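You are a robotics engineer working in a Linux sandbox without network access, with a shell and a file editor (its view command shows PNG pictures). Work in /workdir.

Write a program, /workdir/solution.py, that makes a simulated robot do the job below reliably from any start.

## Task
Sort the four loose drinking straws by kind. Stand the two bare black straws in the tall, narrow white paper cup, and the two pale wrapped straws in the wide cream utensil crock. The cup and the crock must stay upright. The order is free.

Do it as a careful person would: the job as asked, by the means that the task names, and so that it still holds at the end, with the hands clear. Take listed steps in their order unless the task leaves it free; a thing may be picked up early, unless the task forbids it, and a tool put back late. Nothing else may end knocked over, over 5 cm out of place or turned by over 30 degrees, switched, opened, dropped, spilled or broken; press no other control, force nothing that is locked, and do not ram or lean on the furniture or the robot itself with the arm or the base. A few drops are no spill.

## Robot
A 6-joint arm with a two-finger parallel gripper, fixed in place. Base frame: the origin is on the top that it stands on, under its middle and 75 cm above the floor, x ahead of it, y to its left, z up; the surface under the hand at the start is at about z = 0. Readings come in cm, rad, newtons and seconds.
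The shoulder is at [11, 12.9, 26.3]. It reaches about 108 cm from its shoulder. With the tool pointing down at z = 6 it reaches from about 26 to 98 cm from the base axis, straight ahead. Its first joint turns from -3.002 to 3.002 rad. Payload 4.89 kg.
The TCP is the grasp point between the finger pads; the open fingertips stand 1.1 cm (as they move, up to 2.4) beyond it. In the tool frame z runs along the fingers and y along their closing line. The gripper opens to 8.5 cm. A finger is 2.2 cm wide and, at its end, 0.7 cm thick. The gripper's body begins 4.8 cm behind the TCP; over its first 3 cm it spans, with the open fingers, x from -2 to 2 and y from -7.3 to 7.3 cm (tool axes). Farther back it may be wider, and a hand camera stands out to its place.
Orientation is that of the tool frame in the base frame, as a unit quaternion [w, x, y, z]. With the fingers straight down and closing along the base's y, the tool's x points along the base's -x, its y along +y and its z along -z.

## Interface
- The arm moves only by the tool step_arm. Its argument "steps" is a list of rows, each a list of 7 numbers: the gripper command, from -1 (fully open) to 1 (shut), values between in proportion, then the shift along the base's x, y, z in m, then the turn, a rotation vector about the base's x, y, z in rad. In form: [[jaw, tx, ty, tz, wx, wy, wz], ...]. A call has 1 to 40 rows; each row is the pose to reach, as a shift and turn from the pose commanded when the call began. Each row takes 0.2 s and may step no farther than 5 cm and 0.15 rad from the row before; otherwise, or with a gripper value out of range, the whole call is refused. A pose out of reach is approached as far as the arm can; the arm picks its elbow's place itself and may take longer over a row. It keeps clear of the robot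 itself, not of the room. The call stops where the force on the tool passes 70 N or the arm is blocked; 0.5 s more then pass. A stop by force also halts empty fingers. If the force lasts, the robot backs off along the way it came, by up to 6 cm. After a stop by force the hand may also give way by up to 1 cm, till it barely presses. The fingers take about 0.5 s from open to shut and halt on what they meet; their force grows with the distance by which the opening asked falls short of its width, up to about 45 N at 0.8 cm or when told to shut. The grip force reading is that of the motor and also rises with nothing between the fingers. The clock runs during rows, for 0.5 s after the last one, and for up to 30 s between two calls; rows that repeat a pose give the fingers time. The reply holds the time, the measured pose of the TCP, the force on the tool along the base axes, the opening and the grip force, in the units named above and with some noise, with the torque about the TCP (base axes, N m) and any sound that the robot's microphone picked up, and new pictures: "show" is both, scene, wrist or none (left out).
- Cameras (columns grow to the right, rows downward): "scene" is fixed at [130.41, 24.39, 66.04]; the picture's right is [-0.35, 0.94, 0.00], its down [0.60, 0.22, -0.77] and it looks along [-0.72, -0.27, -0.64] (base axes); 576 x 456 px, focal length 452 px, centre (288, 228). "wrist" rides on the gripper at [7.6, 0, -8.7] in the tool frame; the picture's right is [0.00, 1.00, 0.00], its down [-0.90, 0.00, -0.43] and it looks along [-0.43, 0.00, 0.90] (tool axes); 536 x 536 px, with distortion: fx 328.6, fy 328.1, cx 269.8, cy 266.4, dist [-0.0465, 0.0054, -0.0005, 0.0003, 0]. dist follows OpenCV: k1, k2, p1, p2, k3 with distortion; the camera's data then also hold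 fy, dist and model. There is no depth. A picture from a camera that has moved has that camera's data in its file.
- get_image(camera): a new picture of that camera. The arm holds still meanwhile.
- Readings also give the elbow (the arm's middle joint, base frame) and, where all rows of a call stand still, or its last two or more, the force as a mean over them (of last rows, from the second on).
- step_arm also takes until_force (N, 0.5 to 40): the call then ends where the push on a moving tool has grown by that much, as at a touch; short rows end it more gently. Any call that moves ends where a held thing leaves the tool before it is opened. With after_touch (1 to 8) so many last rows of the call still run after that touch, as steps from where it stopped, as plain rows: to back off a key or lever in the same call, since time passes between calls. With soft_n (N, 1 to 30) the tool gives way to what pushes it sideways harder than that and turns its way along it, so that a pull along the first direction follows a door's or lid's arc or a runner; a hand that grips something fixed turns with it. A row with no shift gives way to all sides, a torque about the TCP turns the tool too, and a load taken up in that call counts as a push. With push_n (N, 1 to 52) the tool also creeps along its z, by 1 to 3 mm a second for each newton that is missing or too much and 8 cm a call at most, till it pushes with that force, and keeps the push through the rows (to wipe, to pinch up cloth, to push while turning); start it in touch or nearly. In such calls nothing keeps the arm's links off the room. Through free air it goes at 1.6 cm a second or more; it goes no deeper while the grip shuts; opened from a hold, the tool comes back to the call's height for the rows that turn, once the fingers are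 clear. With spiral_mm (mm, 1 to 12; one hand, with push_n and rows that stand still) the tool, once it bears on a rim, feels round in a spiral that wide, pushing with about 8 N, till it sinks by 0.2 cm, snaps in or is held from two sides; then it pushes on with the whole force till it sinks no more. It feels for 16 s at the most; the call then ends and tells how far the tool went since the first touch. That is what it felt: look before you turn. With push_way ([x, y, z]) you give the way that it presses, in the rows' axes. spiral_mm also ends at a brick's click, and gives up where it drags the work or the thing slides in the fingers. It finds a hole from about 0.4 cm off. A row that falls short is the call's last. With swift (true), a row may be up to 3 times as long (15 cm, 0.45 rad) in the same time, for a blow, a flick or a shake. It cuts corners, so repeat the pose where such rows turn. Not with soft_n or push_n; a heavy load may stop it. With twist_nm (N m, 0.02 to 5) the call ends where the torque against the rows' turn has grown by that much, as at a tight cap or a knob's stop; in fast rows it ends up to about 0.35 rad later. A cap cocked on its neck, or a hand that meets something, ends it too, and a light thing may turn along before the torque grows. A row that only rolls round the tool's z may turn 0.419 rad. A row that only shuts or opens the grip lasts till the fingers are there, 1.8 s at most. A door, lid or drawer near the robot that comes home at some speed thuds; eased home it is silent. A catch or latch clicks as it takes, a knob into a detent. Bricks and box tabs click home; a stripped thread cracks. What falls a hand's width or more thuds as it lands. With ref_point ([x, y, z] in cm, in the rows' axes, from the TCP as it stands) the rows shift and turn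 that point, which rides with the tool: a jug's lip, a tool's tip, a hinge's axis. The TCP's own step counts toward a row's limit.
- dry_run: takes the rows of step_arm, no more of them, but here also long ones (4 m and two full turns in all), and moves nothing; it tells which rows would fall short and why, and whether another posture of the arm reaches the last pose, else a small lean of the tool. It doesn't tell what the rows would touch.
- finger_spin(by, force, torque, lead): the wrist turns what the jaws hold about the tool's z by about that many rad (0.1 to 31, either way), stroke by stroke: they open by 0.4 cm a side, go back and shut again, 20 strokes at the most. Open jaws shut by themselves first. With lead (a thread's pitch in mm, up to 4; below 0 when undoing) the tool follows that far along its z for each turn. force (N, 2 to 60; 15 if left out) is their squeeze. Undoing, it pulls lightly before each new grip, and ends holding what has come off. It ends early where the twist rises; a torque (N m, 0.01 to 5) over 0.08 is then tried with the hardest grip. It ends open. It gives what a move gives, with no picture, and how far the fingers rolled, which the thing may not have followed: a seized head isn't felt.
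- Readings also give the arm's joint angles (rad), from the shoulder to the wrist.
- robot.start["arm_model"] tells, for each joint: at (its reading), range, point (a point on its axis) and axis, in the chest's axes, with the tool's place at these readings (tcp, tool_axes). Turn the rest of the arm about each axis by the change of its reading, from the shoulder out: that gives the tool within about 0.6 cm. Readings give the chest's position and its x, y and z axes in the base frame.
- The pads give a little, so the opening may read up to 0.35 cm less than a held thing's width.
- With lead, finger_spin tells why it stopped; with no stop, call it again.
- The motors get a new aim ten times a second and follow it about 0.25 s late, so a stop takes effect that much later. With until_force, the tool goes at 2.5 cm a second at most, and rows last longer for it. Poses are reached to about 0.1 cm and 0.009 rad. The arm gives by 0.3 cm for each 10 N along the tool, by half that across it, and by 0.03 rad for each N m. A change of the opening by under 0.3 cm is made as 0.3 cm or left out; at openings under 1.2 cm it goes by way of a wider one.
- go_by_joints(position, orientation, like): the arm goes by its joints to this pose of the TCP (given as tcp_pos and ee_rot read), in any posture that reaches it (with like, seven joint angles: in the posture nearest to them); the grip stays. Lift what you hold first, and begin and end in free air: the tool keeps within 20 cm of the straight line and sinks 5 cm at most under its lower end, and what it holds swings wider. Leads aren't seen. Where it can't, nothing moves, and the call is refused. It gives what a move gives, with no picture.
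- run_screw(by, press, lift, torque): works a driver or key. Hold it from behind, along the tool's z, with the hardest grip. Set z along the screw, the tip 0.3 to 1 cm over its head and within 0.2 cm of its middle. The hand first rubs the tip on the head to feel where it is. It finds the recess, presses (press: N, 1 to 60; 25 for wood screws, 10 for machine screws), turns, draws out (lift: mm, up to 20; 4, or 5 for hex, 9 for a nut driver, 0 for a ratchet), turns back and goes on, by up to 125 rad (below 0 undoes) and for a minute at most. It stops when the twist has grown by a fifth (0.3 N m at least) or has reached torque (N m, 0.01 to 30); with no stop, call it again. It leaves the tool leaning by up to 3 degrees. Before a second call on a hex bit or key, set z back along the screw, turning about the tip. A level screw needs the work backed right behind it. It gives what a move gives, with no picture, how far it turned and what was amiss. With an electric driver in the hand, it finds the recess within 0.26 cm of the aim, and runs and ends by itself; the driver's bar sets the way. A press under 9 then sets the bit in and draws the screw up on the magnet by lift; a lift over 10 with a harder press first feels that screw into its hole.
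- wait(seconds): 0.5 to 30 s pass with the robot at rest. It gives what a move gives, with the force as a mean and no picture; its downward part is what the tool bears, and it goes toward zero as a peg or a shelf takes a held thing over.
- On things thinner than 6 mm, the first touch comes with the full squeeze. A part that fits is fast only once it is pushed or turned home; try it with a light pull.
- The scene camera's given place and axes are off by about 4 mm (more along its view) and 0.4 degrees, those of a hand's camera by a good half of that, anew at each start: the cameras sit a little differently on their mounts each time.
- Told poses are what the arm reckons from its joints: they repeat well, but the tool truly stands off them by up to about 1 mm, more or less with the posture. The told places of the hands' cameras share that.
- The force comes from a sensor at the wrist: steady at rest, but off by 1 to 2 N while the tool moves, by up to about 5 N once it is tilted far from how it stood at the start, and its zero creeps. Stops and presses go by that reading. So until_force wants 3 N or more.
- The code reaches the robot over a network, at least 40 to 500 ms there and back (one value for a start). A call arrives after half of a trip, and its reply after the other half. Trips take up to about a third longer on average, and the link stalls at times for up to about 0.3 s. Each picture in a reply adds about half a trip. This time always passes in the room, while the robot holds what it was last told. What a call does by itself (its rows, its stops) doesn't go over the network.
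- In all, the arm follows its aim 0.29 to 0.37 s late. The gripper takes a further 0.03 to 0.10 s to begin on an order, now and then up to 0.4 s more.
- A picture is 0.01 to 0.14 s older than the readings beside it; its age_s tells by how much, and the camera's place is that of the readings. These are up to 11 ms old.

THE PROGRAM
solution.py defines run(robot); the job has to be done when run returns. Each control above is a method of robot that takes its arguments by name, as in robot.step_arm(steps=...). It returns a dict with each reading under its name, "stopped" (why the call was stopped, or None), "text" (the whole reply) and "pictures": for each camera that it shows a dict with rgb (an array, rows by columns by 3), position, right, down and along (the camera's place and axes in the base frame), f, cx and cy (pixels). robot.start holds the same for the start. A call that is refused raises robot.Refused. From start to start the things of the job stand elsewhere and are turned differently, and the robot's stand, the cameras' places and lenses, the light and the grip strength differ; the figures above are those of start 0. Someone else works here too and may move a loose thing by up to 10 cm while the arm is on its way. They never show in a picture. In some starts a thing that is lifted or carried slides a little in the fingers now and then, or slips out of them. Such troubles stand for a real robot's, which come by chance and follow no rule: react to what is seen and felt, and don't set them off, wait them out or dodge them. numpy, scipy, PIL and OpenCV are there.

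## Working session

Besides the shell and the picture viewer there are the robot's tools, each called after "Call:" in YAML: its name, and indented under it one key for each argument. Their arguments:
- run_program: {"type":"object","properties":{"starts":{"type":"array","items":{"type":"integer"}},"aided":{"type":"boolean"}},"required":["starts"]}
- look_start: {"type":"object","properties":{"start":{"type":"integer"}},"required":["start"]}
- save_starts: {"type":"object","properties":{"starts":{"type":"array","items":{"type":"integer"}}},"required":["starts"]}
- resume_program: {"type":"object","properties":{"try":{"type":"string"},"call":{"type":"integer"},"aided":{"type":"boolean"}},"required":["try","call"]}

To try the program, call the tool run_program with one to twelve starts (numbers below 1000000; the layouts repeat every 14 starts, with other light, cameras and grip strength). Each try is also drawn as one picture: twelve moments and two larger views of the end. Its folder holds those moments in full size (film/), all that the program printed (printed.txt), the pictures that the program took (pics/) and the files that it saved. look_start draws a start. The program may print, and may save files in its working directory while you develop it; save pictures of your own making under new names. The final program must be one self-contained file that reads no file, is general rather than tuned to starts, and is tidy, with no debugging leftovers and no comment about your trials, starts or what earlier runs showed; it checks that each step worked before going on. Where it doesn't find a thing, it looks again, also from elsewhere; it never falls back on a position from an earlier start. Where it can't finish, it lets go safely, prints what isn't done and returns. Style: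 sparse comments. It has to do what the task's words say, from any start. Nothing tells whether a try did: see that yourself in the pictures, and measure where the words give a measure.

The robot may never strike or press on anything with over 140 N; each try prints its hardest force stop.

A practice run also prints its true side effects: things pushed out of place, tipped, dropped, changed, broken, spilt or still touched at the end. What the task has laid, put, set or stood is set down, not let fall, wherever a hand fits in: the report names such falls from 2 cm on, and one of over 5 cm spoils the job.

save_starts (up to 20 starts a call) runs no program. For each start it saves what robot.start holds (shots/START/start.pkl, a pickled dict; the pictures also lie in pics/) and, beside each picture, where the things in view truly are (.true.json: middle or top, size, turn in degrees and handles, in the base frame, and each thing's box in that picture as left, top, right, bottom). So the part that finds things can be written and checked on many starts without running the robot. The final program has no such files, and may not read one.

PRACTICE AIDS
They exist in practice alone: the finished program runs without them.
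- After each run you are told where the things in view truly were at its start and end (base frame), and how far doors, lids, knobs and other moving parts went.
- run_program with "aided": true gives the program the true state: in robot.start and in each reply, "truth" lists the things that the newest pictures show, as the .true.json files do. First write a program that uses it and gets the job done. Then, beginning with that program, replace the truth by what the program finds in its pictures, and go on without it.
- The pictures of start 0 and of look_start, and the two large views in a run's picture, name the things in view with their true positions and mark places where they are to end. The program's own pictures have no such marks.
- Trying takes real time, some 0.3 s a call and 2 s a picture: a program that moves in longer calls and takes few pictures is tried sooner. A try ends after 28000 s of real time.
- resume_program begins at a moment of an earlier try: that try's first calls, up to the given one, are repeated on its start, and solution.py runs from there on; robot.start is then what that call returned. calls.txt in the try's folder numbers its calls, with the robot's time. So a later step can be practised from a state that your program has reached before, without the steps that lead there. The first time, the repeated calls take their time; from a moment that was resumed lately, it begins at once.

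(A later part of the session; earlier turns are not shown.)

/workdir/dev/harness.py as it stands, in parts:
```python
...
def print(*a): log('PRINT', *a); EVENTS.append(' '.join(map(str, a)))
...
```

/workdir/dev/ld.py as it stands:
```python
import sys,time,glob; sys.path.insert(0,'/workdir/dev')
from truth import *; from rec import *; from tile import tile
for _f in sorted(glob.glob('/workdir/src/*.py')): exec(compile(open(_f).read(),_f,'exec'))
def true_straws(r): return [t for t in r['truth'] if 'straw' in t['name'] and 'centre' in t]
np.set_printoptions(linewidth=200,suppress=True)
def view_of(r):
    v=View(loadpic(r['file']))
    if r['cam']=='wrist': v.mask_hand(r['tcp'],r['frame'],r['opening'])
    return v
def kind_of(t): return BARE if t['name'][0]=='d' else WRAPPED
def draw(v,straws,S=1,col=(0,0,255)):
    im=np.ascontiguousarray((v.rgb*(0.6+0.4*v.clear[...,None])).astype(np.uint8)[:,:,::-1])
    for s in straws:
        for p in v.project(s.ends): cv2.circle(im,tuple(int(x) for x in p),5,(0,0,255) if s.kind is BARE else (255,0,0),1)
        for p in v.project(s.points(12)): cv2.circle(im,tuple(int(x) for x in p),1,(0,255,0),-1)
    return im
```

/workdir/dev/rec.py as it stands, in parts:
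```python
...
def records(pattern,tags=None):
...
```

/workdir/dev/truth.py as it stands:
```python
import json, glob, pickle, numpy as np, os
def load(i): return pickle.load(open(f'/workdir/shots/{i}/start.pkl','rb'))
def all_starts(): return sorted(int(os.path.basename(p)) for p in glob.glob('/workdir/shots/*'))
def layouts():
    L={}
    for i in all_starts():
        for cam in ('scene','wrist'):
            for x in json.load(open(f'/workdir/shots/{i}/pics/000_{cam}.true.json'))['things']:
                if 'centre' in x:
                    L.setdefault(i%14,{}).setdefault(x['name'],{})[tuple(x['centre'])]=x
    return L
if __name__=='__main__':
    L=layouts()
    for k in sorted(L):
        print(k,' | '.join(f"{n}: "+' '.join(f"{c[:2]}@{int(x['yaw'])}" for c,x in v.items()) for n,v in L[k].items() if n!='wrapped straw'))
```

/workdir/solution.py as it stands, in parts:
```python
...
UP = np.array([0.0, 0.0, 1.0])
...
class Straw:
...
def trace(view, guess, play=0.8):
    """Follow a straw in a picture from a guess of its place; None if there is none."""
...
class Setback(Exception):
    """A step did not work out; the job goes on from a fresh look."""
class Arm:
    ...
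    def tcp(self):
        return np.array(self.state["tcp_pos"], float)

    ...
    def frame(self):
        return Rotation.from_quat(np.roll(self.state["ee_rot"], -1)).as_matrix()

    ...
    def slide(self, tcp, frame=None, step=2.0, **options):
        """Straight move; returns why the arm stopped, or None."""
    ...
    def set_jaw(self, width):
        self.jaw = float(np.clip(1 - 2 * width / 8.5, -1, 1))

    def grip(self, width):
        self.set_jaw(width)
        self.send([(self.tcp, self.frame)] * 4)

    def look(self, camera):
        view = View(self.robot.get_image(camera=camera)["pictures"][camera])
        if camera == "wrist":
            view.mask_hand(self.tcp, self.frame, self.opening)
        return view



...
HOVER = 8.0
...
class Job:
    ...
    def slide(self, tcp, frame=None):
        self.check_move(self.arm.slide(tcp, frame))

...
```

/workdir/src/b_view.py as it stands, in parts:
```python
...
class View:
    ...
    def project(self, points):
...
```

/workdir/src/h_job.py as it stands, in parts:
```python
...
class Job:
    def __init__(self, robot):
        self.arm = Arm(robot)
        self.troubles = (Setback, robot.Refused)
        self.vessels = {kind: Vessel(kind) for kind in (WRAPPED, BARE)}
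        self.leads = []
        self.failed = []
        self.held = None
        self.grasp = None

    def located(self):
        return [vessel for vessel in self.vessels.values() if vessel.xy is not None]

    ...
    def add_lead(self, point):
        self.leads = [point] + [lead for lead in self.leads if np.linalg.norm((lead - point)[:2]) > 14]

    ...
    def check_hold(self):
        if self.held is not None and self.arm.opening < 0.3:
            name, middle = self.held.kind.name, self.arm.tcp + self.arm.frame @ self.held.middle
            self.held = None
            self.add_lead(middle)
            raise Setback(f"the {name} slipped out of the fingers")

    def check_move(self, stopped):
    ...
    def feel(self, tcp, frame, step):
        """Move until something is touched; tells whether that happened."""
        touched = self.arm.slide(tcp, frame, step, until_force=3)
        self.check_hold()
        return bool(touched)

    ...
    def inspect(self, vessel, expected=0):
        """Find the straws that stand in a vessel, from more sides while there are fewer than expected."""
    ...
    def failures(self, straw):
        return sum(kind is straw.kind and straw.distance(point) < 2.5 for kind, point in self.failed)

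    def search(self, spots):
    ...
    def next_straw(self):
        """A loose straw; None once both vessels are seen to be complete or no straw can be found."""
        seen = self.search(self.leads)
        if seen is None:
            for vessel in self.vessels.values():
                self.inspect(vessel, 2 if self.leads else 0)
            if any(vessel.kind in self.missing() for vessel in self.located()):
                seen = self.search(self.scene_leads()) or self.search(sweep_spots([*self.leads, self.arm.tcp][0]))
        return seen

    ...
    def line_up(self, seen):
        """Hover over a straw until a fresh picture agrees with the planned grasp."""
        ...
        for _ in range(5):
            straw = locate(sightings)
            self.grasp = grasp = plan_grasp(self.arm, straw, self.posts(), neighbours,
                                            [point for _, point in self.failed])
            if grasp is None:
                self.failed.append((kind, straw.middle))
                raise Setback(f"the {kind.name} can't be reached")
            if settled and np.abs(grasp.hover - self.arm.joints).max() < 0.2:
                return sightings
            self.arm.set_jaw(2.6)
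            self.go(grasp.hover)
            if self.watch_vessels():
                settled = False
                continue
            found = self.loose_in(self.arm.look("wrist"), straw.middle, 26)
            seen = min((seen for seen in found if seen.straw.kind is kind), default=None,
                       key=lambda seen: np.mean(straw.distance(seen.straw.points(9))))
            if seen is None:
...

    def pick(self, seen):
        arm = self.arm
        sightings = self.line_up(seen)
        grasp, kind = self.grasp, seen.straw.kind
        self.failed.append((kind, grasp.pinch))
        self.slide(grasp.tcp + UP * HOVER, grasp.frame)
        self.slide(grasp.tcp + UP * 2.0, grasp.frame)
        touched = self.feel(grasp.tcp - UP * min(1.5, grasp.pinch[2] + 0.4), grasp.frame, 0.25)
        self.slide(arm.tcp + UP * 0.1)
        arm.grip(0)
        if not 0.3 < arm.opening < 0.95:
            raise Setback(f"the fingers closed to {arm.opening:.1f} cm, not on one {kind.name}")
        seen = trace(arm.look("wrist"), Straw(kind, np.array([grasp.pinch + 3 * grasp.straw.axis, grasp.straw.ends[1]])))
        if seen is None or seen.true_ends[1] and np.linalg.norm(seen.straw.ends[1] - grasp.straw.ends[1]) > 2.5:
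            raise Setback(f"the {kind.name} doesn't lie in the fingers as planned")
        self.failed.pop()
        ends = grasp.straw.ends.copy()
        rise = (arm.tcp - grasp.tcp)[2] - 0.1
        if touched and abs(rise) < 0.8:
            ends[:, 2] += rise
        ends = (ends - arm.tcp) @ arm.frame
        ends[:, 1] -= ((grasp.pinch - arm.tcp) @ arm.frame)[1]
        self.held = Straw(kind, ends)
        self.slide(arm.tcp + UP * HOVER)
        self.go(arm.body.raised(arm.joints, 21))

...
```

Call:
run_program:
  starts: [24,36,37,4,7,8,13,14,15,16]
  aided: true

```text
start 24: the program ran to its end; ended at 256 s after 135 calls; force stops 0; side effects: none; picture: runs/020_start24/film.png
truly, at the start (base frame, cm): drinking straw middle [50.0, -47.5, 0.9], turned -180.0 degrees; drinking straw middle [50.0, -33.5, 0.9], turned -180.0 degrees; wrapped straw middle [50.0, -40.5, 0.9], turned -180.0 degrees; crock top [46.1, -5.4, 1.0], turned 139.0 degrees; wrapped straw middle [50.0, -26.5, 0.9], turned -180.0 degrees; utensil crock middle [46.1, -5.4, 8.0], turned 139.0 degrees
truly, at the end (base frame, cm): drinking straw middle [33.8, -84.2, 10.9], turned 155.0 degrees; paper cup top [31.1, -82.8, 0.6], turned -53.0 degrees; drinking straw middle [29.9, -85.5, 10.9], turned 68.0 degrees; wrapped straw middle [49.2, -8.3, 12.3], turned 138.0 degrees; wrapped straw middle [50.3, -4.6, 12.3], turned -171.0 degrees; paper cup middle [31.1, -82.8, 7.3], turned -53.0 degrees
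drop top | the black straw slipped out of the fingers | drop over | the wrapped straw slipped out of the fingers | DONE

start 36: the program ran to its end; ended at 411 s after 187 calls; force stops 0; side effects: none; picture: runs/020_start36/film.png
truly, at the start (base frame, cm): drinking straw middle [69.4, 15.5, 0.9], turned -180.0 degrees; drinking straw middle [69.4, 29.5, 0.9], turned -180.0 degrees; wrapped straw middle [69.4, 22.5, 0.9], turned -180.0 degrees; wrapped straw middle [69.4, 36.5, 0.9], turned -180.0 degrees; paper cup middle [61.6, -9.3, 7.3], turned -155.0 degrees
truly, at the end (base frame, cm): drinking straw middle [64.2, -8.1, 10.8], turned 31.0 degrees; drinking straw middle [63.5, -11.8, 10.9], turned -53.0 degrees; wrapped straw middle [63.5, 64.0, 12.4], turned 13.0 degrees; wrapped straw middle [63.9, 63.4, 12.5], turned 11.0 degrees
drop carry0.4 | the black straw slipped out of the fingers | drop over | the wrapped straw slipped out of the fingers | HELD OFF [-0.58  0.02  0.66] | Not done: 2 wrapped straw(s) not seen standing in the utensil crock.

start 37: the program ran to its end; ended at 292 s after 155 calls; force stops 0; side effects: none; picture: runs/020_start37/film.png
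truly, at the start (base frame, cm): drinking straw middle [50.0, -19.7, 0.9], turned 180.0 degrees; drinking straw middle [50.0, -5.7, 0.9], turned 180.0 degrees; wrapped straw middle [50.0, -12.7, 0.9], turned 180.0 degrees; wrapped straw middle [50.0, 1.3, 0.9], turned 180.0 degrees; bamboo tray middle [49.0, -9.2, 0.8], turned 90.0 degrees; paper cup middle [44.6, -36.6, 7.3], turned -147.0 degrees
truly, at the end (base frame, cm): drinking straw middle [47.6, -36.7, 10.9], turned -172.0 degrees; paper cup top [44.6, -36.6, 0.6], turned -147.0 degrees; drinking straw middle [44.8, -39.6, 10.9], turned 97.0 degrees; wrapped straw middle [45.0, 48.4, 12.4], turned -95.0 degrees; wrapped straw middle [47.9, 45.0, 12.4], turned -168.0 degrees; paper cup middle [44.6, -36.6, 7.3], turned -147.0 degrees
drop carry0.5 | the black straw slipped out of the fingers | drop carry0.4 | the wrapped straw slipped out of the fingers | tip unseen | tip unseen | DONE

start 4: the program ran to its end; ended at 429 s after 207 calls; force stops 0; side effects: none; picture: runs/020_start4/film.png
truly, at the start (base frame, cm): drinking straw middle [50.0, -34.8, 0.9], turned 180.0 degrees; drinking straw middle [50.0, -20.8, 0.9], turned 180.0 degrees; wrapped straw middle [50.0, -27.8, 0.9], turned 180.0 degrees; crock top [51.1, 6.9, 1.0], turned 70.0 degrees; wrapped straw middle [50.0, -13.8, 0.9], turned 180.0 degrees; utensil crock middle [51.1, 6.9, 8.0], turned 70.0 degrees; bamboo tray middle [49.0, -24.3, 0.8], turned 90.0 degrees
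truly, at the end (base frame, cm): drinking straw middle [38.1, -76.1, 10.9], turned 74.0 degrees; drinking straw middle [41.8, -74.6, 10.9], turned 157.0 degrees; wrapped straw middle [54.7, 4.4, 12.4], turned 145.0 degrees; wrapped straw middle [49.0, -8.2, 0.9], turned 177.0 degrees
drop carry0.3 | the wrapped straw slipped out of the fingers | the fingers closed to 0.0 cm, not on one wrapped straw | the fingers closed to 0.0 cm, not on one wrapped straw | the fingers closed to 0.0 cm, not on one wrapped straw | the fingers closed to 0.0 cm, not on one wrapped straw | Not done: 1 wrapped straw(s) not seen standing in the utensil crock.

start 7: the program ran to its end; ended at 242 s after 122 calls; force stops 0; side effects: none; picture: runs/020_start7/film.png
truly, at the start (base frame, cm): drinking straw middle [75.0, -3.2, 0.9], turned 180.0 degrees; paper cup top [82.5, -20.5, 0.6], turned -28.0 degrees; drinking straw middle [75.0, 10.8, 0.9], turned 180.0 degrees; wrapped straw middle [75.0, 3.8, 0.9], turned 180.0 degrees; wrapped straw middle [75.0, 17.8, 0.9], turned 180.0 degrees; bamboo tray middle [74.0, 7.3, 0.8], turned 90.0 degrees; paper cup middle [82.5, -20.5, 7.3], turned -28.0 degrees
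truly, at the end (base frame, cm): drinking straw middle [83.9, -23.0, 10.8], turned -55.0 degrees; paper cup top [82.5, -20.5, 0.6], turned -28.0 degrees; drinking straw middle [84.9, -19.2, 10.8], turned 35.0 degrees; wrapped straw middle [69.4, 41.4, 12.4], turned -13.0 degrees; wrapped straw middle [69.6, 42.4, 12.4], turned -12.0 degrees; paper cup middle [82.5, -20.5, 7.3], turned -28.0 degrees
drop over | the wrapped straw slipped out of the fingers | DONE

start 8: the program ran to its end; ended at 271 s after 140 calls; force stops 0; side effects: none; picture: runs/020_start8/film.png
truly, at the start (base frame, cm): drinking straw middle [69.4, 15.5, 0.9], turned -180.0 degrees; drinking straw middle [69.4, 29.5, 0.9], turned -180.0 degrees; wrapped straw middle [69.4, 22.5, 0.9], turned -180.0 degrees; wrapped straw middle [69.4, 36.5, 0.9], turned -180.0 degrees; paper cup middle [61.6, -9.3, 7.3], turned -155.0 degrees; bamboo tray middle [68.4, 26.0, 0.8], turned 90.0 degrees
truly, at the end (base frame, cm): drinking straw middle [60.2, -11.1, 10.5], turned -145.0 degrees; paper cup top [61.6, -9.3, 0.6], turned -155.0 degrees; drinking straw middle [63.7, -11.6, 10.9], turned 131.0 degrees; wrapped straw middle [63.7, 63.4, 12.4], turned 6.0 degrees; wrapped straw middle [59.0, 67.1, 12.4], turned 98.0 degrees; paper cup middle [61.6, -9.3, 7.3], turned -155.0 degrees
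drop over | the black straw slipped out of the fingers | drop carry0.7 | the black straw slipped out of the fingers | DONE

start 13: the program ran to its end; ended at 244 s after 131 calls; force stops 0; side effects: none; picture: runs/020_start13/film.png
truly, at the start (base frame, cm): drinking straw middle [53.5, -44.5, 0.9], turned -180.0 degrees; paper cup top [38.3, -74.1, 0.6], turned 120.0 degrees; drinking straw middle [53.5, -30.5, 0.9], turned -180.0 degrees; wrapped straw middle [53.5, -37.5, 0.9], turned -180.0 degrees; crock top [44.8, 19.4, 1.0], turned 28.0 degrees; wrapped straw middle [53.5, -23.5, 0.9], turned -180.0 degrees; paper cup middle [38.3, -74.1, 7.3], turned 120.0 degrees; bamboo tray middle [52.5, -34.0, 0.8], turned 90.0 degrees
truly, at the end (base frame, cm): drinking straw middle [37.5, -76.9, 10.9], turned 80.0 degrees; paper cup top [38.3, -74.1, 0.6], turned 120.0 degrees; drinking straw middle [41.1, -75.1, 10.9], turned 163.0 degrees; wrapped straw middle [48.7, 21.5, 12.4], turned -160.0 degrees; crock top [44.8, 19.4, 1.0], turned 28.0 degrees; wrapped straw middle [46.2, 23.3, 12.3], turned -113.0 degrees; paper cup middle [38.3, -74.1, 7.3], turned 120.0 degrees
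drop top | the wrapped straw slipped out of the fingers | drop over | the wrapped straw slipped out of the fingers | DONE

start 14: the program ran to its end; ended at 228 s after 110 calls; force stops 0; side effects: none; picture: runs/020_start14/film.png
truly, at the start (base frame, cm): drinking straw middle [56.3, -5.0, 0.9], turned 90.0 degrees; drinking straw middle [70.3, -5.0, 0.9], turned 90.0 degrees; wrapped straw middle [63.3, -5.0, 0.9], turned 90.0 degrees; wrapped straw middle [77.3, -5.0, 0.9], turned 90.0 degrees; bamboo tray middle [66.8, -4.0, 0.8], turned 0.0 degrees; paper cup middle [39.2, 6.3, 7.3], turned 135.0 degrees
truly, at the end (base frame, cm): drinking straw middle [39.4, 3.4, 10.9], turned 92.0 degrees; paper cup top [39.2, 6.3, 0.6], turned 135.0 degrees; drinking straw middle [40.1, 9.1, 10.9], turned -110.0 degrees; wrapped straw middle [99.7, -5.9, 12.4], turned 142.0 degrees; wrapped straw middle [99.7, -0.5, 12.4], turned -144.0 degrees; paper cup middle [39.2, 6.3, 7.3], turned 135.0 degrees
drop over | the wrapped straw slipped out of the fingers | DONE

start 15: the program ran to its end; ended at 374 s after 170 calls; force stops 0; side effects: none; picture: runs/020_start15/film.png
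truly, at the start (base frame, cm): drinking straw middle [75.0, 1.1, 0.9], turned 180.0 degrees; paper cup top [71.0, -13.5, 0.6], turned -80.0 degrees; drinking straw middle [75.0, 15.1, 0.9], turned 180.0 degrees; wrapped straw middle [75.0, 8.1, 0.9], turned 180.0 degrees; wrapped straw middle [75.0, 22.1, 0.9], turned 180.0 degrees; utensil crock middle [61.6, 53.3, 8.0], turned 169.0 degrees; bamboo tray middle [74.0, 11.6, 0.8], turned 90.0 degrees
truly, at the end (base frame, cm): drinking straw middle [73.0, -15.8, 10.9], turned -65.0 degrees; wrapped straw middle [65.9, 53.2, 12.4], turned 13.0 degrees; wrapped straw middle [62.1, 57.5, 12.4], turned 86.0 degrees
drop over | the black straw slipped out of the fingers | Not done: 1 black straw(s) not seen standing in the paper cup.

start 16: the program ran to its end; ended at 351 s after 164 calls; force stops 0; side effects: none; picture: runs/020_start16/film.png
truly, at the start (base frame, cm): drinking straw middle [60.9, -14.5, 0.9], turned 180.0 degrees; drinking straw middle [60.9, -0.5, 0.9], turned 180.0 degrees; wrapped straw middle [60.9, -7.5, 0.9], turned 180.0 degrees; wrapped straw middle [60.9, 6.5, 0.9], turned 180.0 degrees; utensil crock middle [40.9, 45.9, 8.0], turned 83.0 degrees; bamboo tray middle [59.9, -4.0, 0.8], turned 90.0 degrees
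truly, at the end (base frame, cm): drinking straw middle [43.7, -32.2, 10.9], turned 99.0 degrees; drinking straw middle [46.3, -29.0, 10.9], turned -170.0 degrees; wrapped straw middle [44.9, 46.9, 12.3], turned -164.0 degrees; wrapped straw middle [45.4, 46.3, 12.5], turned -175.0 degrees
drop over | the wrapped straw slipped out of the fingers | Not done: 1 wrapped straw(s) not seen standing in the utensil crock.
```

View /workdir/runs/020_start15/film.png

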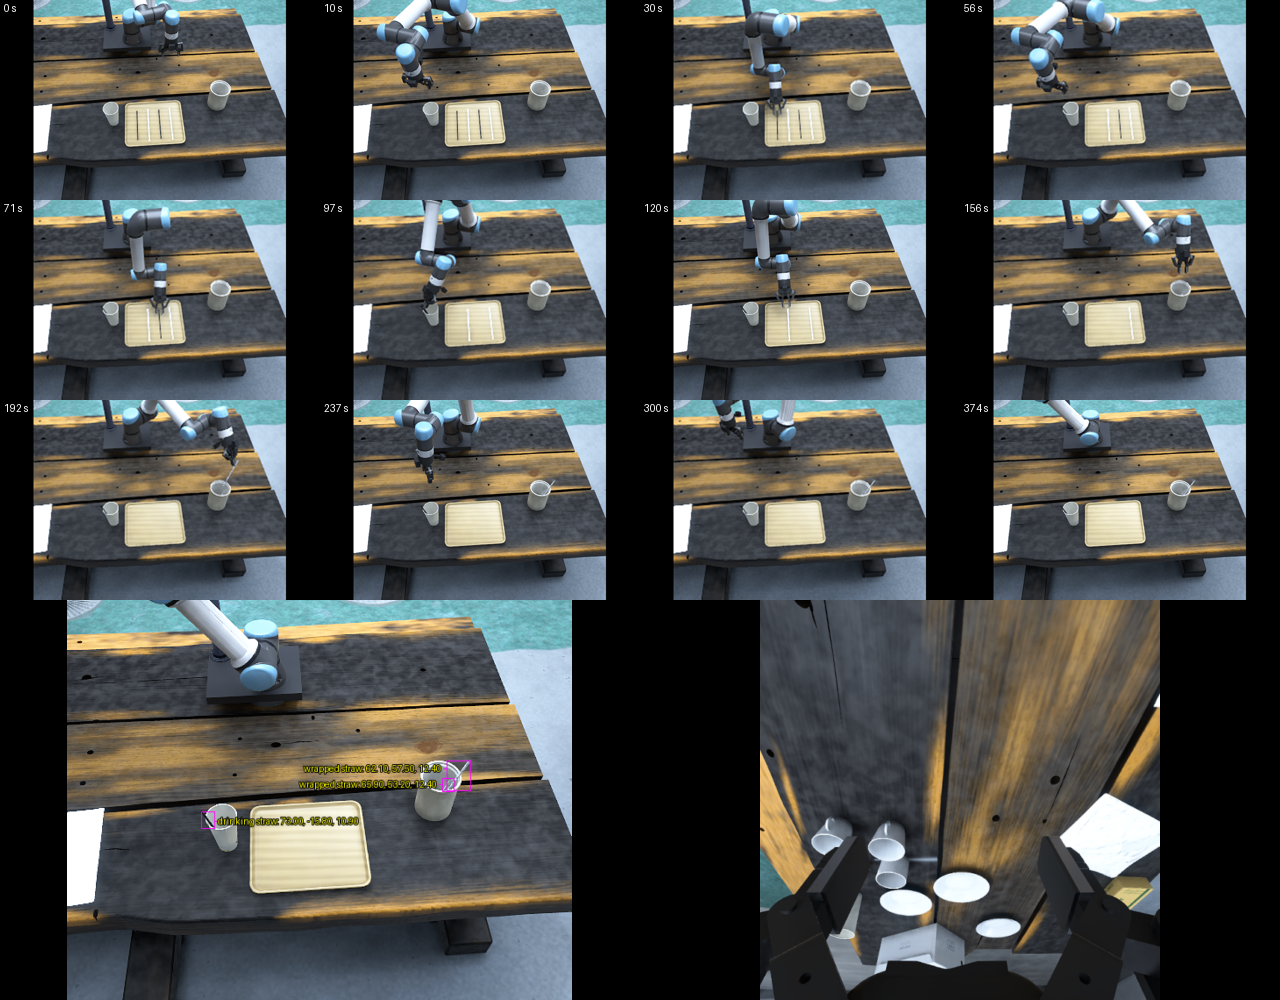

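```bash
cd /workdir; grep -v -E "watch_vessels|residual" runs/020_start4/log.txt | grep -A14 -m2 "SAB\|closed" | cut -c1-180 | head -48; grep -A8 -m1 "SAB" runs/020_start15/log.txt | cut -c1-200;  grep standing runs/020_start15/log.txt | cut -c1-200
```

```text
SAB drop carry0.3 [56.4 -8.2 25.6]
PRINT the wrapped straw slipped out of the fingers
t143 look#27 wrist look_down:search tcp [54.7 -9.9 40.2] open 8.53
     lying_straws [('w', [49.3, -9.1], 1.0, 1), ('w', [50.0, -28.0], 1.0, 2)]
     vessel_near utensil crock [51.2  6.8] -> [51.3  6.5] 0.81
     vessel_near paper cup [ 39.  -73.4] -> [ 39.4 -73.6] 0.73
     plan_grasp pinch [ 57.41 -28.06   0.83] cost 0.4 q [-0.56  0.88  1.2   1.34  1.96 -0.4 ]
     vessel_near utensil crock [51.2  6.8] -> [51.3  6.5] 0.80
     vessel_near paper cup [ 39.  -73.4] -> [ 39.4 -73.5] 0.73
t148 look#30 wrist line_up tcp [ 58.4 -28.1  10.8] open 2.6
     lying_straws [('w', [44.0, -8.7], 1.0, 1), ('w', [50.0, -27.9], 1.0, 2)]
     plan_grasp pinch [ 57.43 -27.93   0.9 ] cost 0.0 q [-0.56  0.88  1.2   1.34  1.97 -0.4 ]
     feel True left [ 0.01 -0.01  1.42] [-2.3, -1.1, 2.3]
t159 look#31 wrist pick tcp [ 58.4 -27.9   3.2] open 0.65
     plan_placings n 72 cost 0.2 z [ 0.45 -0.28 -0.85]
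--
PRINT the fingers closed to 0.0 cm, not on one wrapped straw
t212 look#39 wrist look_down:search tcp [ 55.  -10.3  40.2] open 8.53
     lying_straws [('w', [47.5, -8.3], 1.0, 1)]
     vessel_near utensil crock [51.2  6.8] -> [51.3  6.5] 0.79
     vessel_near paper cup [ 39.  -73.4] -> [ 39.4 -73.5] 0.73
     plan_grasp pinch [56.64 -8.75  0.9 ] cost 4.8 q [-0.33  0.77  1.41  1.38  1.77 -0.19]
     vessel_near utensil crock [51.2  6.8] -> [51.3  6.5] 0.78
     vessel_near paper cup [ 39.  -73.4] -> [ 39.4 -73.5] 0.73
t217 look#42 wrist line_up tcp [57.6 -8.8 10.9] open 2.65
     lying_straws [('w', [49.1, -8.4], 1.0, 2)]
     plan_grasp pinch [56.47 -8.76  0.83] cost 4.7 q [-0.33  0.76  1.42  1.38  1.77 -0.19]
     feel True left [-0.01 -0.01  2.4 ] [-2.1, -0.1, 3.3]
PRINT the fingers closed to 0.0 cm, not on one wrapped straw
t233 look#43 wrist look_down:search tcp [53.4 -9.4 40.2] open 8.53
     lying_straws [('w', [49.1, -8.4], 1.0, 2)]
SAB drop over [ 71.8 -15.3  33. ]
PRINT the black straw slipped out of the fingers
t56 look#12 wrist look_down:search tcp [ 77.9 -17.3  40.1] open 8.51
     lying_straws [('w', [74.3, 7.5], 1.0, 1), ('b', [74.7, 14.2], 1.0, 2)]
t56 look#13 scene watch_vessels tcp [ 77.9 -17.3  40.1] open 8.51
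     vessel_near utensil crock [61.9 52.9] -> [59.4 53.6] 0.78
     vessel_near paper cup [ 70.6 -13.9] -> [ 69.3 -13.6] 0.71
     plan_grasp pinch [67.32 14.23  0.83] cost 3.4 q [ 0.08  0.72  2.18  3.71  1.74 -2.98]
t65 look#14 scene watch_vessels tcp [66.4 14.3 11. ] open 2.64
     standing_straws []
     standing_straws []
     standing_straws []
     standing_straws [([[73.9, -15.0, 0.6], [66.9, -17.8, 20.2]], 1.03)]
     standing_straws [([[65.8, 53.1, 1.0], [67.3, 52.7, 24.4]], 0.98)]
     standing_straws [([[62.7, 55.5, 1.0], [62.3, 58.8, 24.3]], 1.04), ([[65.1, 52.5, 1.0], [67.6, 53.1, 24.4]], 0.93)]
     standing_straws [([[62.8, 55.5, 1.0], [62.3, 58.8, 24.3]], 1.04), ([[64.6, 52.5, 1.0], [68.0, 53.1, 24.2]], 1.0)]
     standing_straws []
     standing_straws [([[73.9, -15.0, 0.6], [73.2, -18.3, 21.3]], 1.03)]
     standing_straws []
PRINT Not done: 1 black straw(s) not seen standing in the paper cup.
```

```bash
cd /workdir; grep -B2 standing runs/020_start15/log.txt | grep look | cut -c1-80; python - <<'E'
exec(open('/workdir/dev/ld.py').read())
R=list(records('020_start15')); ims=[]
for r in R:
    if r['tag'].startswith('look_down') and np.linalg.norm(r['tcp'][:2]-(75,-15))<18 and 'search' not in r['tag']:
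        v=view_of(r); u=v.project(np.array([71,-13.5,10])).astype(int); ims.append(cv2.imread(r['file'])[max(u[1]-90,0):u[1]+90,u[0]-90:u[0]+90])
ims=[cv2.resize(i,(360,360)) for i in ims[1:3]]
R=list(records('020_start4'))
for i in (39,42): ims.append(cv2.resize(cv2.imread(R[i-1]['file']),(360,360))); print([(t['centre'],t['yaw'],t['foot_top_z']) for t in true_straws(R[i-1])],[t for t in R[i-1]['truth'] if 'tray' in t['name']])
cv2.imwrite('dev/t.png',np.hstack(ims))
E
```

```text
t4 look#2 wrist look_down:find_vessel tcp [60.5 54.9 41. ] open 8.51
t10 look#4 wrist look_down:find_vessel tcp [ 75.1 -14.9  40.2] open 8.51
t104 look#19 wrist look_down:find_vessel tcp [ 76.4 -15.   40.2] open 8.51
t108 look#20 wrist look_down:inspect tcp [ 68.7 -16.2  42.2] open 8.51
t159 look#28 wrist look_down:find_vessel tcp [63.  53.9 41.1] open 8.51
t208 look#36 wrist look_down:find_vessel tcp [63.3 54.2 41.1] open 8.51
t222 look#39 wrist look_down:find_vessel tcp [63.1 54.  41.1] open 8.51
t228 look#40 wrist look_down:find_vessel tcp [ 76.7 -15.4  40.2] open 8.51
t231 look#41 wrist look_down:inspect tcp [ 68.6 -16.2  42.2] open 8.51
t236 look#42 wrist look_down:inspect tcp [ 69.8 -11.3  42.2] open 8.51
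t374 look#62 wrist look_down:search tcp [ 14.7 -80.4  43.4] open 8.51
[([38.1, -76.1, 10.9], 74.0, [0.6, 21.3]), ([41.8, -74.6, 10.9], 157.0, [0.5, 21.3]), ([54.7, 4.4, 12.4], 145.0, [0.9, 23.8]), ([49.0, -8.2, 0.9], 177.0, [0.6, 1.3])] [{'name': 'bamboo tray', 'centre': [49.0, -24.3, 0.8], 'size': [36.2, 31.8, 1.6], 'yaw': 90.0, 'tilt': 0, 'foot_top_z': [0.0, 1.6]}]
[([38.1, -76.1, 10.9], 74.0, [0.6, 21.3]), ([41.8, -74.6, 10.9], 157.0, [0.5, 21.3]), ([54.7, 4.4, 12.4], 145.0, [0.9, 23.8]), ([49.0, -8.2, 0.9], 177.0, [0.6, 1.3])] [{'name': 'bamboo tray', 'centre': [49.0, -24.3, 0.8], 'size': [36.2, 31.8, 1.6], 'yaw': 90.0, 'tilt': 0, 'foot_top_z': [0.0, 1.6]}]
```

View /workdir/dev/t.png

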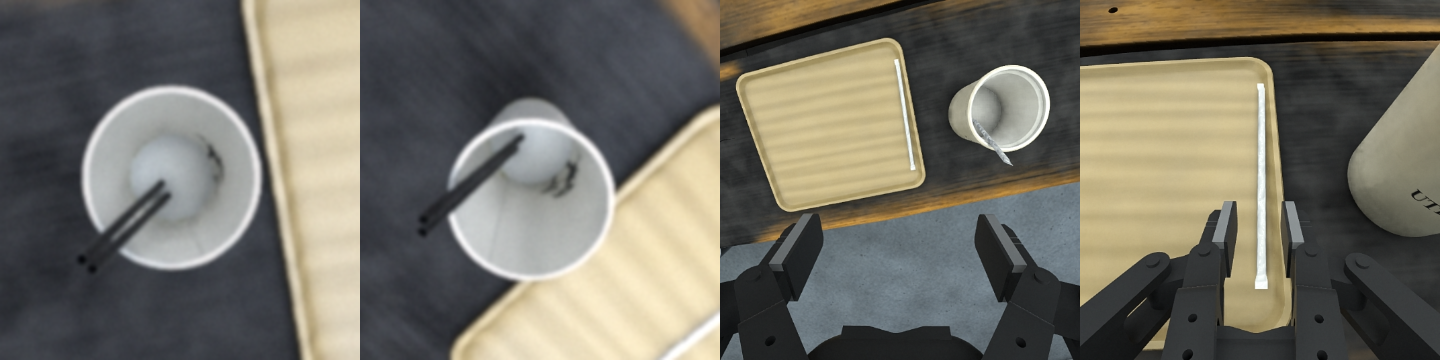

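```bash
cd /workdir; python - <<'E'
p='src/h_job.py'; s=open(p).read()
s=s.replace('''        self.grasp = None

    def located''','''        self.grasp = None
        self.slipped = []

    def located''')
s=s.replace('''            name, middle = self.held.kind.name, self.arm.tcp + self.arm.frame @ self.held.middle
            self.held = None
            self.add_lead(middle)
            raise Setback(f"the {name} slipped out of the fingers")
''','''            lost, self.held = self.held, None
            self.slipped.append(lost.kind)
            self.add_lead(self.arm.tcp + self.arm.frame @ lost.middle)
            raise Setback(f"the {lost.kind.name} slipped out of the fingers")
''')
s=s.replace('''        seen = self.search(self.leads)
        if seen is None:
''','''        while self.slipped:
            vessel = self.vessels[self.slipped.pop()]
            self.inspect(vessel, len(vessel.straws))
        seen = self.search(self.leads)
        if seen is None:
''')
open(p,'w').write(s)
E
grep -n "t19[0-9]\|t20[0-9]\|t21[0-9]" runs/020_start4/log.txt | cut -c1-100; grep -n " 2[01][0-9]\.[0-9] s" runs/020_start4/calls.txt | cut -d: -f2 | tr '\n' ';'
cat > dev/rake.py <<'E'
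def run(robot):
    robot.start.setdefault('arm_model', pickle.load(open('/workdir/shots/4/start.pkl','rb'))['arm_model']) if 0 else None
    print(robot.start.keys())
E
cp dev/rake.py solution.py; sed -i '2d' solution.py
```

```text
111:t190 look#35 wrist look_down:search tcp [ 55.1 -20.9  40.2] open 8.53
113:t190 look#36 scene watch_vessels tcp [ 55.1 -20.9  40.2] open 8.53
117:t195 look#37 scene watch_vessels tcp [57.5 -9.5 10.9] open 2.55
120:t195 look#38 wrist line_up tcp [57.5 -9.5 10.9] open 2.55
126:t212 look#39 wrist look_down:search tcp [ 55.  -10.3  40.2] open 8.53
128:t212 look#40 scene watch_vessels tcp [ 55.  -10.3  40.2] open 8.53
132:t217 look#41 scene watch_vessels tcp [57.6 -8.8 10.9] open 2.65
135:t217 look#42 wrist line_up tcp [57.6 -8.8 10.9] open 2.65
107 201.4 s step_arm;108 202.6 s step_arm;109 204.5 s step_arm;110 207.2 s step_arm;111 209.2 s step_arm;112 212.3 s step_arm;113 212.5 s get_image;114 213.4 s get_image;115 216.8 s step_arm;116 217.0 s get_image;117 217.4 s get_image;118 219.3 s step_arm;
```

```bash
cd /workdir; cat > dev/rake.py <<'E'
Body = lambda start: None
def run(robot):
    robot.start['pictures'] = robot.get_image(camera='wrist')['pictures']
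    arm = Arm(robot)
    def show(tag):
        r = robot.get_image(camera='wrist'); s = arm.state
        print(tag, arm.tcp.round(2), s['opening'], s['ft_force'], s['torque'], [(t['centre'], t['yaw']) for t in r['truth'] if 'centre' in t and (t['centre'][2] < 2)])
    show('start'); base = arm.tcp; frame = arm.frame; print(frame.round(2))
    arm.slide(base + UP); arm.grip(2.6); show('free'); t0 = np.array(arm.state['torque'])
    arm.slide(base - 2 * UP, None, 0.25, until_force=3); show('touch')
    arm.state = robot.step_arm(steps=[[arm.jaw, 0, 0, 0, 0, 0, 0]] * 6, push_n=4, push_way=[0, 0, -1]); show('push')
    twist = (np.array(arm.state['torque']) - t0) @ np.cross(frame[:, 1], UP); print('twist', twist)
    away = -np.sign(twist) * frame[:, 1]
    arm.state = robot.step_arm(steps=[[arm.jaw, *(away * k * 0.0008), 0, 0, 0] for k in range(1, 41)], push_n=3, push_way=[0, 0, -1]); show('raked')
    print(arm.state['text'][:600])
    arm.slide(arm.tcp + 5 * UP); show('up')
E
cat src/*.py dev/rake.py > solution.py
```

```text
(no output)
```

Call:
resume_program:
  try: "020_start4"
  call: 109
  aided: true

```text
start 4: the program ran to its end; ended at 225 s after 13 calls; force stops 0; side effects: none; picture: runs/021_start4/film.png
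truly, at the start (base frame, cm): drinking straw middle [50.0, -34.8, 0.9], turned 180.0 degrees; drinking straw middle [50.0, -20.8, 0.9], turned 180.0 degrees; wrapped straw middle [50.0, -27.8, 0.9], turned 180.0 degrees; crock top [51.1, 6.9, 1.0], turned 70.0 degrees; wrapped straw middle [50.0, -13.8, 0.9], turned 180.0 degrees; utensil crock middle [51.1, 6.9, 8.0], turned 70.0 degrees; bamboo tray middle [49.0, -24.3, 0.8], turned 90.0 degrees
truly, at the end (base frame, cm): drinking straw middle [38.1, -76.1, 10.9], turned 74.0 degrees; drinking straw middle [41.8, -74.6, 10.9], turned 157.0 degrees; wrapped straw middle [54.7, 4.4, 12.4], turned 145.0 degrees; wrapped straw middle [49.0, -8.7, 0.9], turned 177.0 degrees; bamboo tray middle [49.1, -23.9, 0.8], turned 90.0 degrees; utensil crock middle [51.1, 6.9, 8.0], turned 70.0 degrees
start [57.55 -9.56  3.66] 0.0 [-0.2, -0.7, 8.2] [0.09, -0.34, -0.05] [([49.0, -9.0, 0.9], 177.0), ([49.0, -24.3, 0.8], 90.0)]
[[-0.68  0.05 -0.73]
 [ 0.03  1.    0.04]
 [ 0.73  0.   -0.68]]
free [57.46 -9.55  4.44] 2.6 [-1.6, 0.1, 1.2] [0.02, -0.25, 0.04] [([49.0, -7.8, 0.9], 177.0), ([49.1, -23.9, 0.8], 90.0)]
touch [57.43 -9.51  3.65] 2.6 [-2.2, 0.1, 2.8] [0.06, -0.39, 0.03] [([49.0, -7.8, 0.9], 177.0), ([49.1, -23.9, 0.8], 90.0)]
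push [57.43 -9.49  3.63] 2.6 [-2.5, 0.1, 2.9] [0.07, -0.36, 0.01] [([49.0, -7.8, 0.9], 177.0), ([49.1, -23.9, 0.8], 90.0)]
twist 0.055430054510779515
raked [ 57.29 -12.68   3.24] 2.6 [-1.3, 0.9, 0.7] [-0.06, -0.16, 0.13] [([49.0, -8.7, 0.9], 177.0), ([49.1, -23.9, 0.8], 90.0)]
time_s: 222.4
tcp_pos: [57.29, -12.68, 3.24]
ee_rot: [-0.399, 0.022, 0.917, 0.012]
ft_force: [-1.3, 0.9, 0.7]
torque: [-0.06, -0.16, 0.13]
opening: 2.6
grip_force: 0.0
joint angles: [-0.387, 0.887, 0.0, 1.419, 1.513, 1.813, -0.237]
elbow: [36.8, -11.8, 53.22]
joints allow a turn about the tool's z of: [3.142, -2.793]
chest position: [-0.0, 0.0, 26.28]
chest axes: [[1.0, 0.0, 0.0], [0.0, 1.0, 0.0], [0.0, 0.0, 1.0]]
up [ 57.31 -12.73   8.28] 2.6 [-1.7, -0.8, 1.5] [0.1, -0.27, -0.04] [([49.0, -8.7, 0.9], 177.0), ([49.1, -23.9, 0.8], 90.0)]
```

```bash
cd /workdir; python - <<'E'
p='src/h_job.py'; s=open(p).read()
old=s[s.index("    def pick(self, seen):"):s.index("        seen = trace(arm.look(\"wrist\"), Straw(kind, np.array([grasp.pinch + 3")]
new='''    def roll_clear(self, grasp, on_rim):
        """Roll a straw away from a rim on which one finger has landed."""
        away = 3.2 * grasp.frame[:, 1]
        self.slide(on_rim + UP)
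        self.arm.grip(2.6)
        self.slide(on_rim + UP + away)
        if self.feel(on_rim + away - 0.5 * UP, grasp.frame, 0.25):
            away = -away
        self.slide(self.arm.tcp + UP * 1.5)
        self.slide(on_rim + UP)
        self.feel(on_rim - UP, grasp.frame, 0.25)
        self.arm.slide(self.arm.tcp + away, step=0.14, push_n=3, push_way=[0, 0, -1])

    def pick(self, seen):
        arm = self.arm
        self.line_up(seen)
        grasp, kind = self.grasp, seen.straw.kind
        arm.set_jaw(1.8 if self.failures(grasp.straw) else 2.6)
        self.failed.append((kind, grasp.pinch))
        self.slide(grasp.tcp + UP * HOVER, grasp.frame)
        self.slide(grasp.tcp + UP * 2.0, grasp.frame)
        touched = self.feel(grasp.tcp - UP * min(1.5, grasp.pinch[2] + 0.4), grasp.frame, 0.25)
        rise = (arm.tcp - grasp.tcp)[2]
        self.slide(arm.tcp + UP * 0.1)
        arm.grip(0)
        opening = arm.opening
        if not 0.3 < opening < 0.95:
            if opening <= 0.3 and rise > 0.5:
                self.roll_clear(grasp, grasp.tcp + UP * rise)
            raise Setback(f"the fingers closed to {opening:.1f} cm, not on one {kind.name}")
'''
s=s.replace(old,new).replace("        rise = (arm.tcp - grasp.tcp)[2] - 0.1\n","").replace("                return sightings\n","                return\n")
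open(p,'w').write(s)
E
cat > dev/resume.py <<'E'
_run = run
def run(robot):
    if 'arm_model' not in robot.start:
        print('no model'); s = pickle.load(open('/workdir/shots/4/start.pkl', 'rb')); robot.start['arm_model'] = s['arm_model']
    if 'wrist' not in robot.start.get('pictures', {}):
        robot.start['pictures'] = robot.get_image(camera='wrist')['pictures']
    _run(robot)
E
cat src/*.py dev/harness.py dev/resume.py > solution.py; grep -n " 1[89][0-9]\.[0-9] s" runs/020_start4/calls.txt | cut -d: -f2 | tr '\n' ';'
```

```text
95 181.2 s step_arm;96 183.2 s step_arm;97 186.5 s step_arm;98 186.7 s get_image;99 190.1 s step_arm;100 190.3 s get_image;101 191.2 s get_image;102 194.8 s step_arm;103 194.9 s get_image;104 195.3 s get_image;105 197.3 s step_arm;106 198.9 s step_arm;
```

Call:
resume_program:
  try: "020_start4"
  call: 99
  aided: true

```text
start 4: the program ran to its end; ended at 288 s after 51 calls; force stops 0; side effects: none; picture: runs/022_start4/film.png
truly, at the start (base frame, cm): drinking straw middle [50.0, -34.8, 0.9], turned 180.0 degrees; drinking straw middle [50.0, -20.8, 0.9], turned 180.0 degrees; wrapped straw middle [50.0, -27.8, 0.9], turned 180.0 degrees; crock top [51.1, 6.9, 1.0], turned 70.0 degrees; wrapped straw middle [50.0, -13.8, 0.9], turned 180.0 degrees; utensil crock middle [51.1, 6.9, 8.0], turned 70.0 degrees; bamboo tray middle [49.0, -24.3, 0.8], turned 90.0 degrees
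truly, at the end (base frame, cm): drinking straw middle [38.1, -76.1, 10.9], turned 74.0 degrees; paper cup top [39.1, -73.2, 0.6], turned -67.0 degrees; drinking straw middle [41.8, -74.6, 10.9], turned 157.0 degrees; wrapped straw middle [54.7, 4.4, 12.4], turned 145.0 degrees; wrapped straw middle [51.1, 11.3, 12.4], turned -88.0 degrees; paper cup middle [39.1, -73.2, 7.3], turned -67.0 degrees
the fingers closed to 0.0 cm, not on one wrapped straw | DONE
```

```bash
cd /workdir; cat src/*.py dev/harness.py > solution.py
```

```text
(no output)
```

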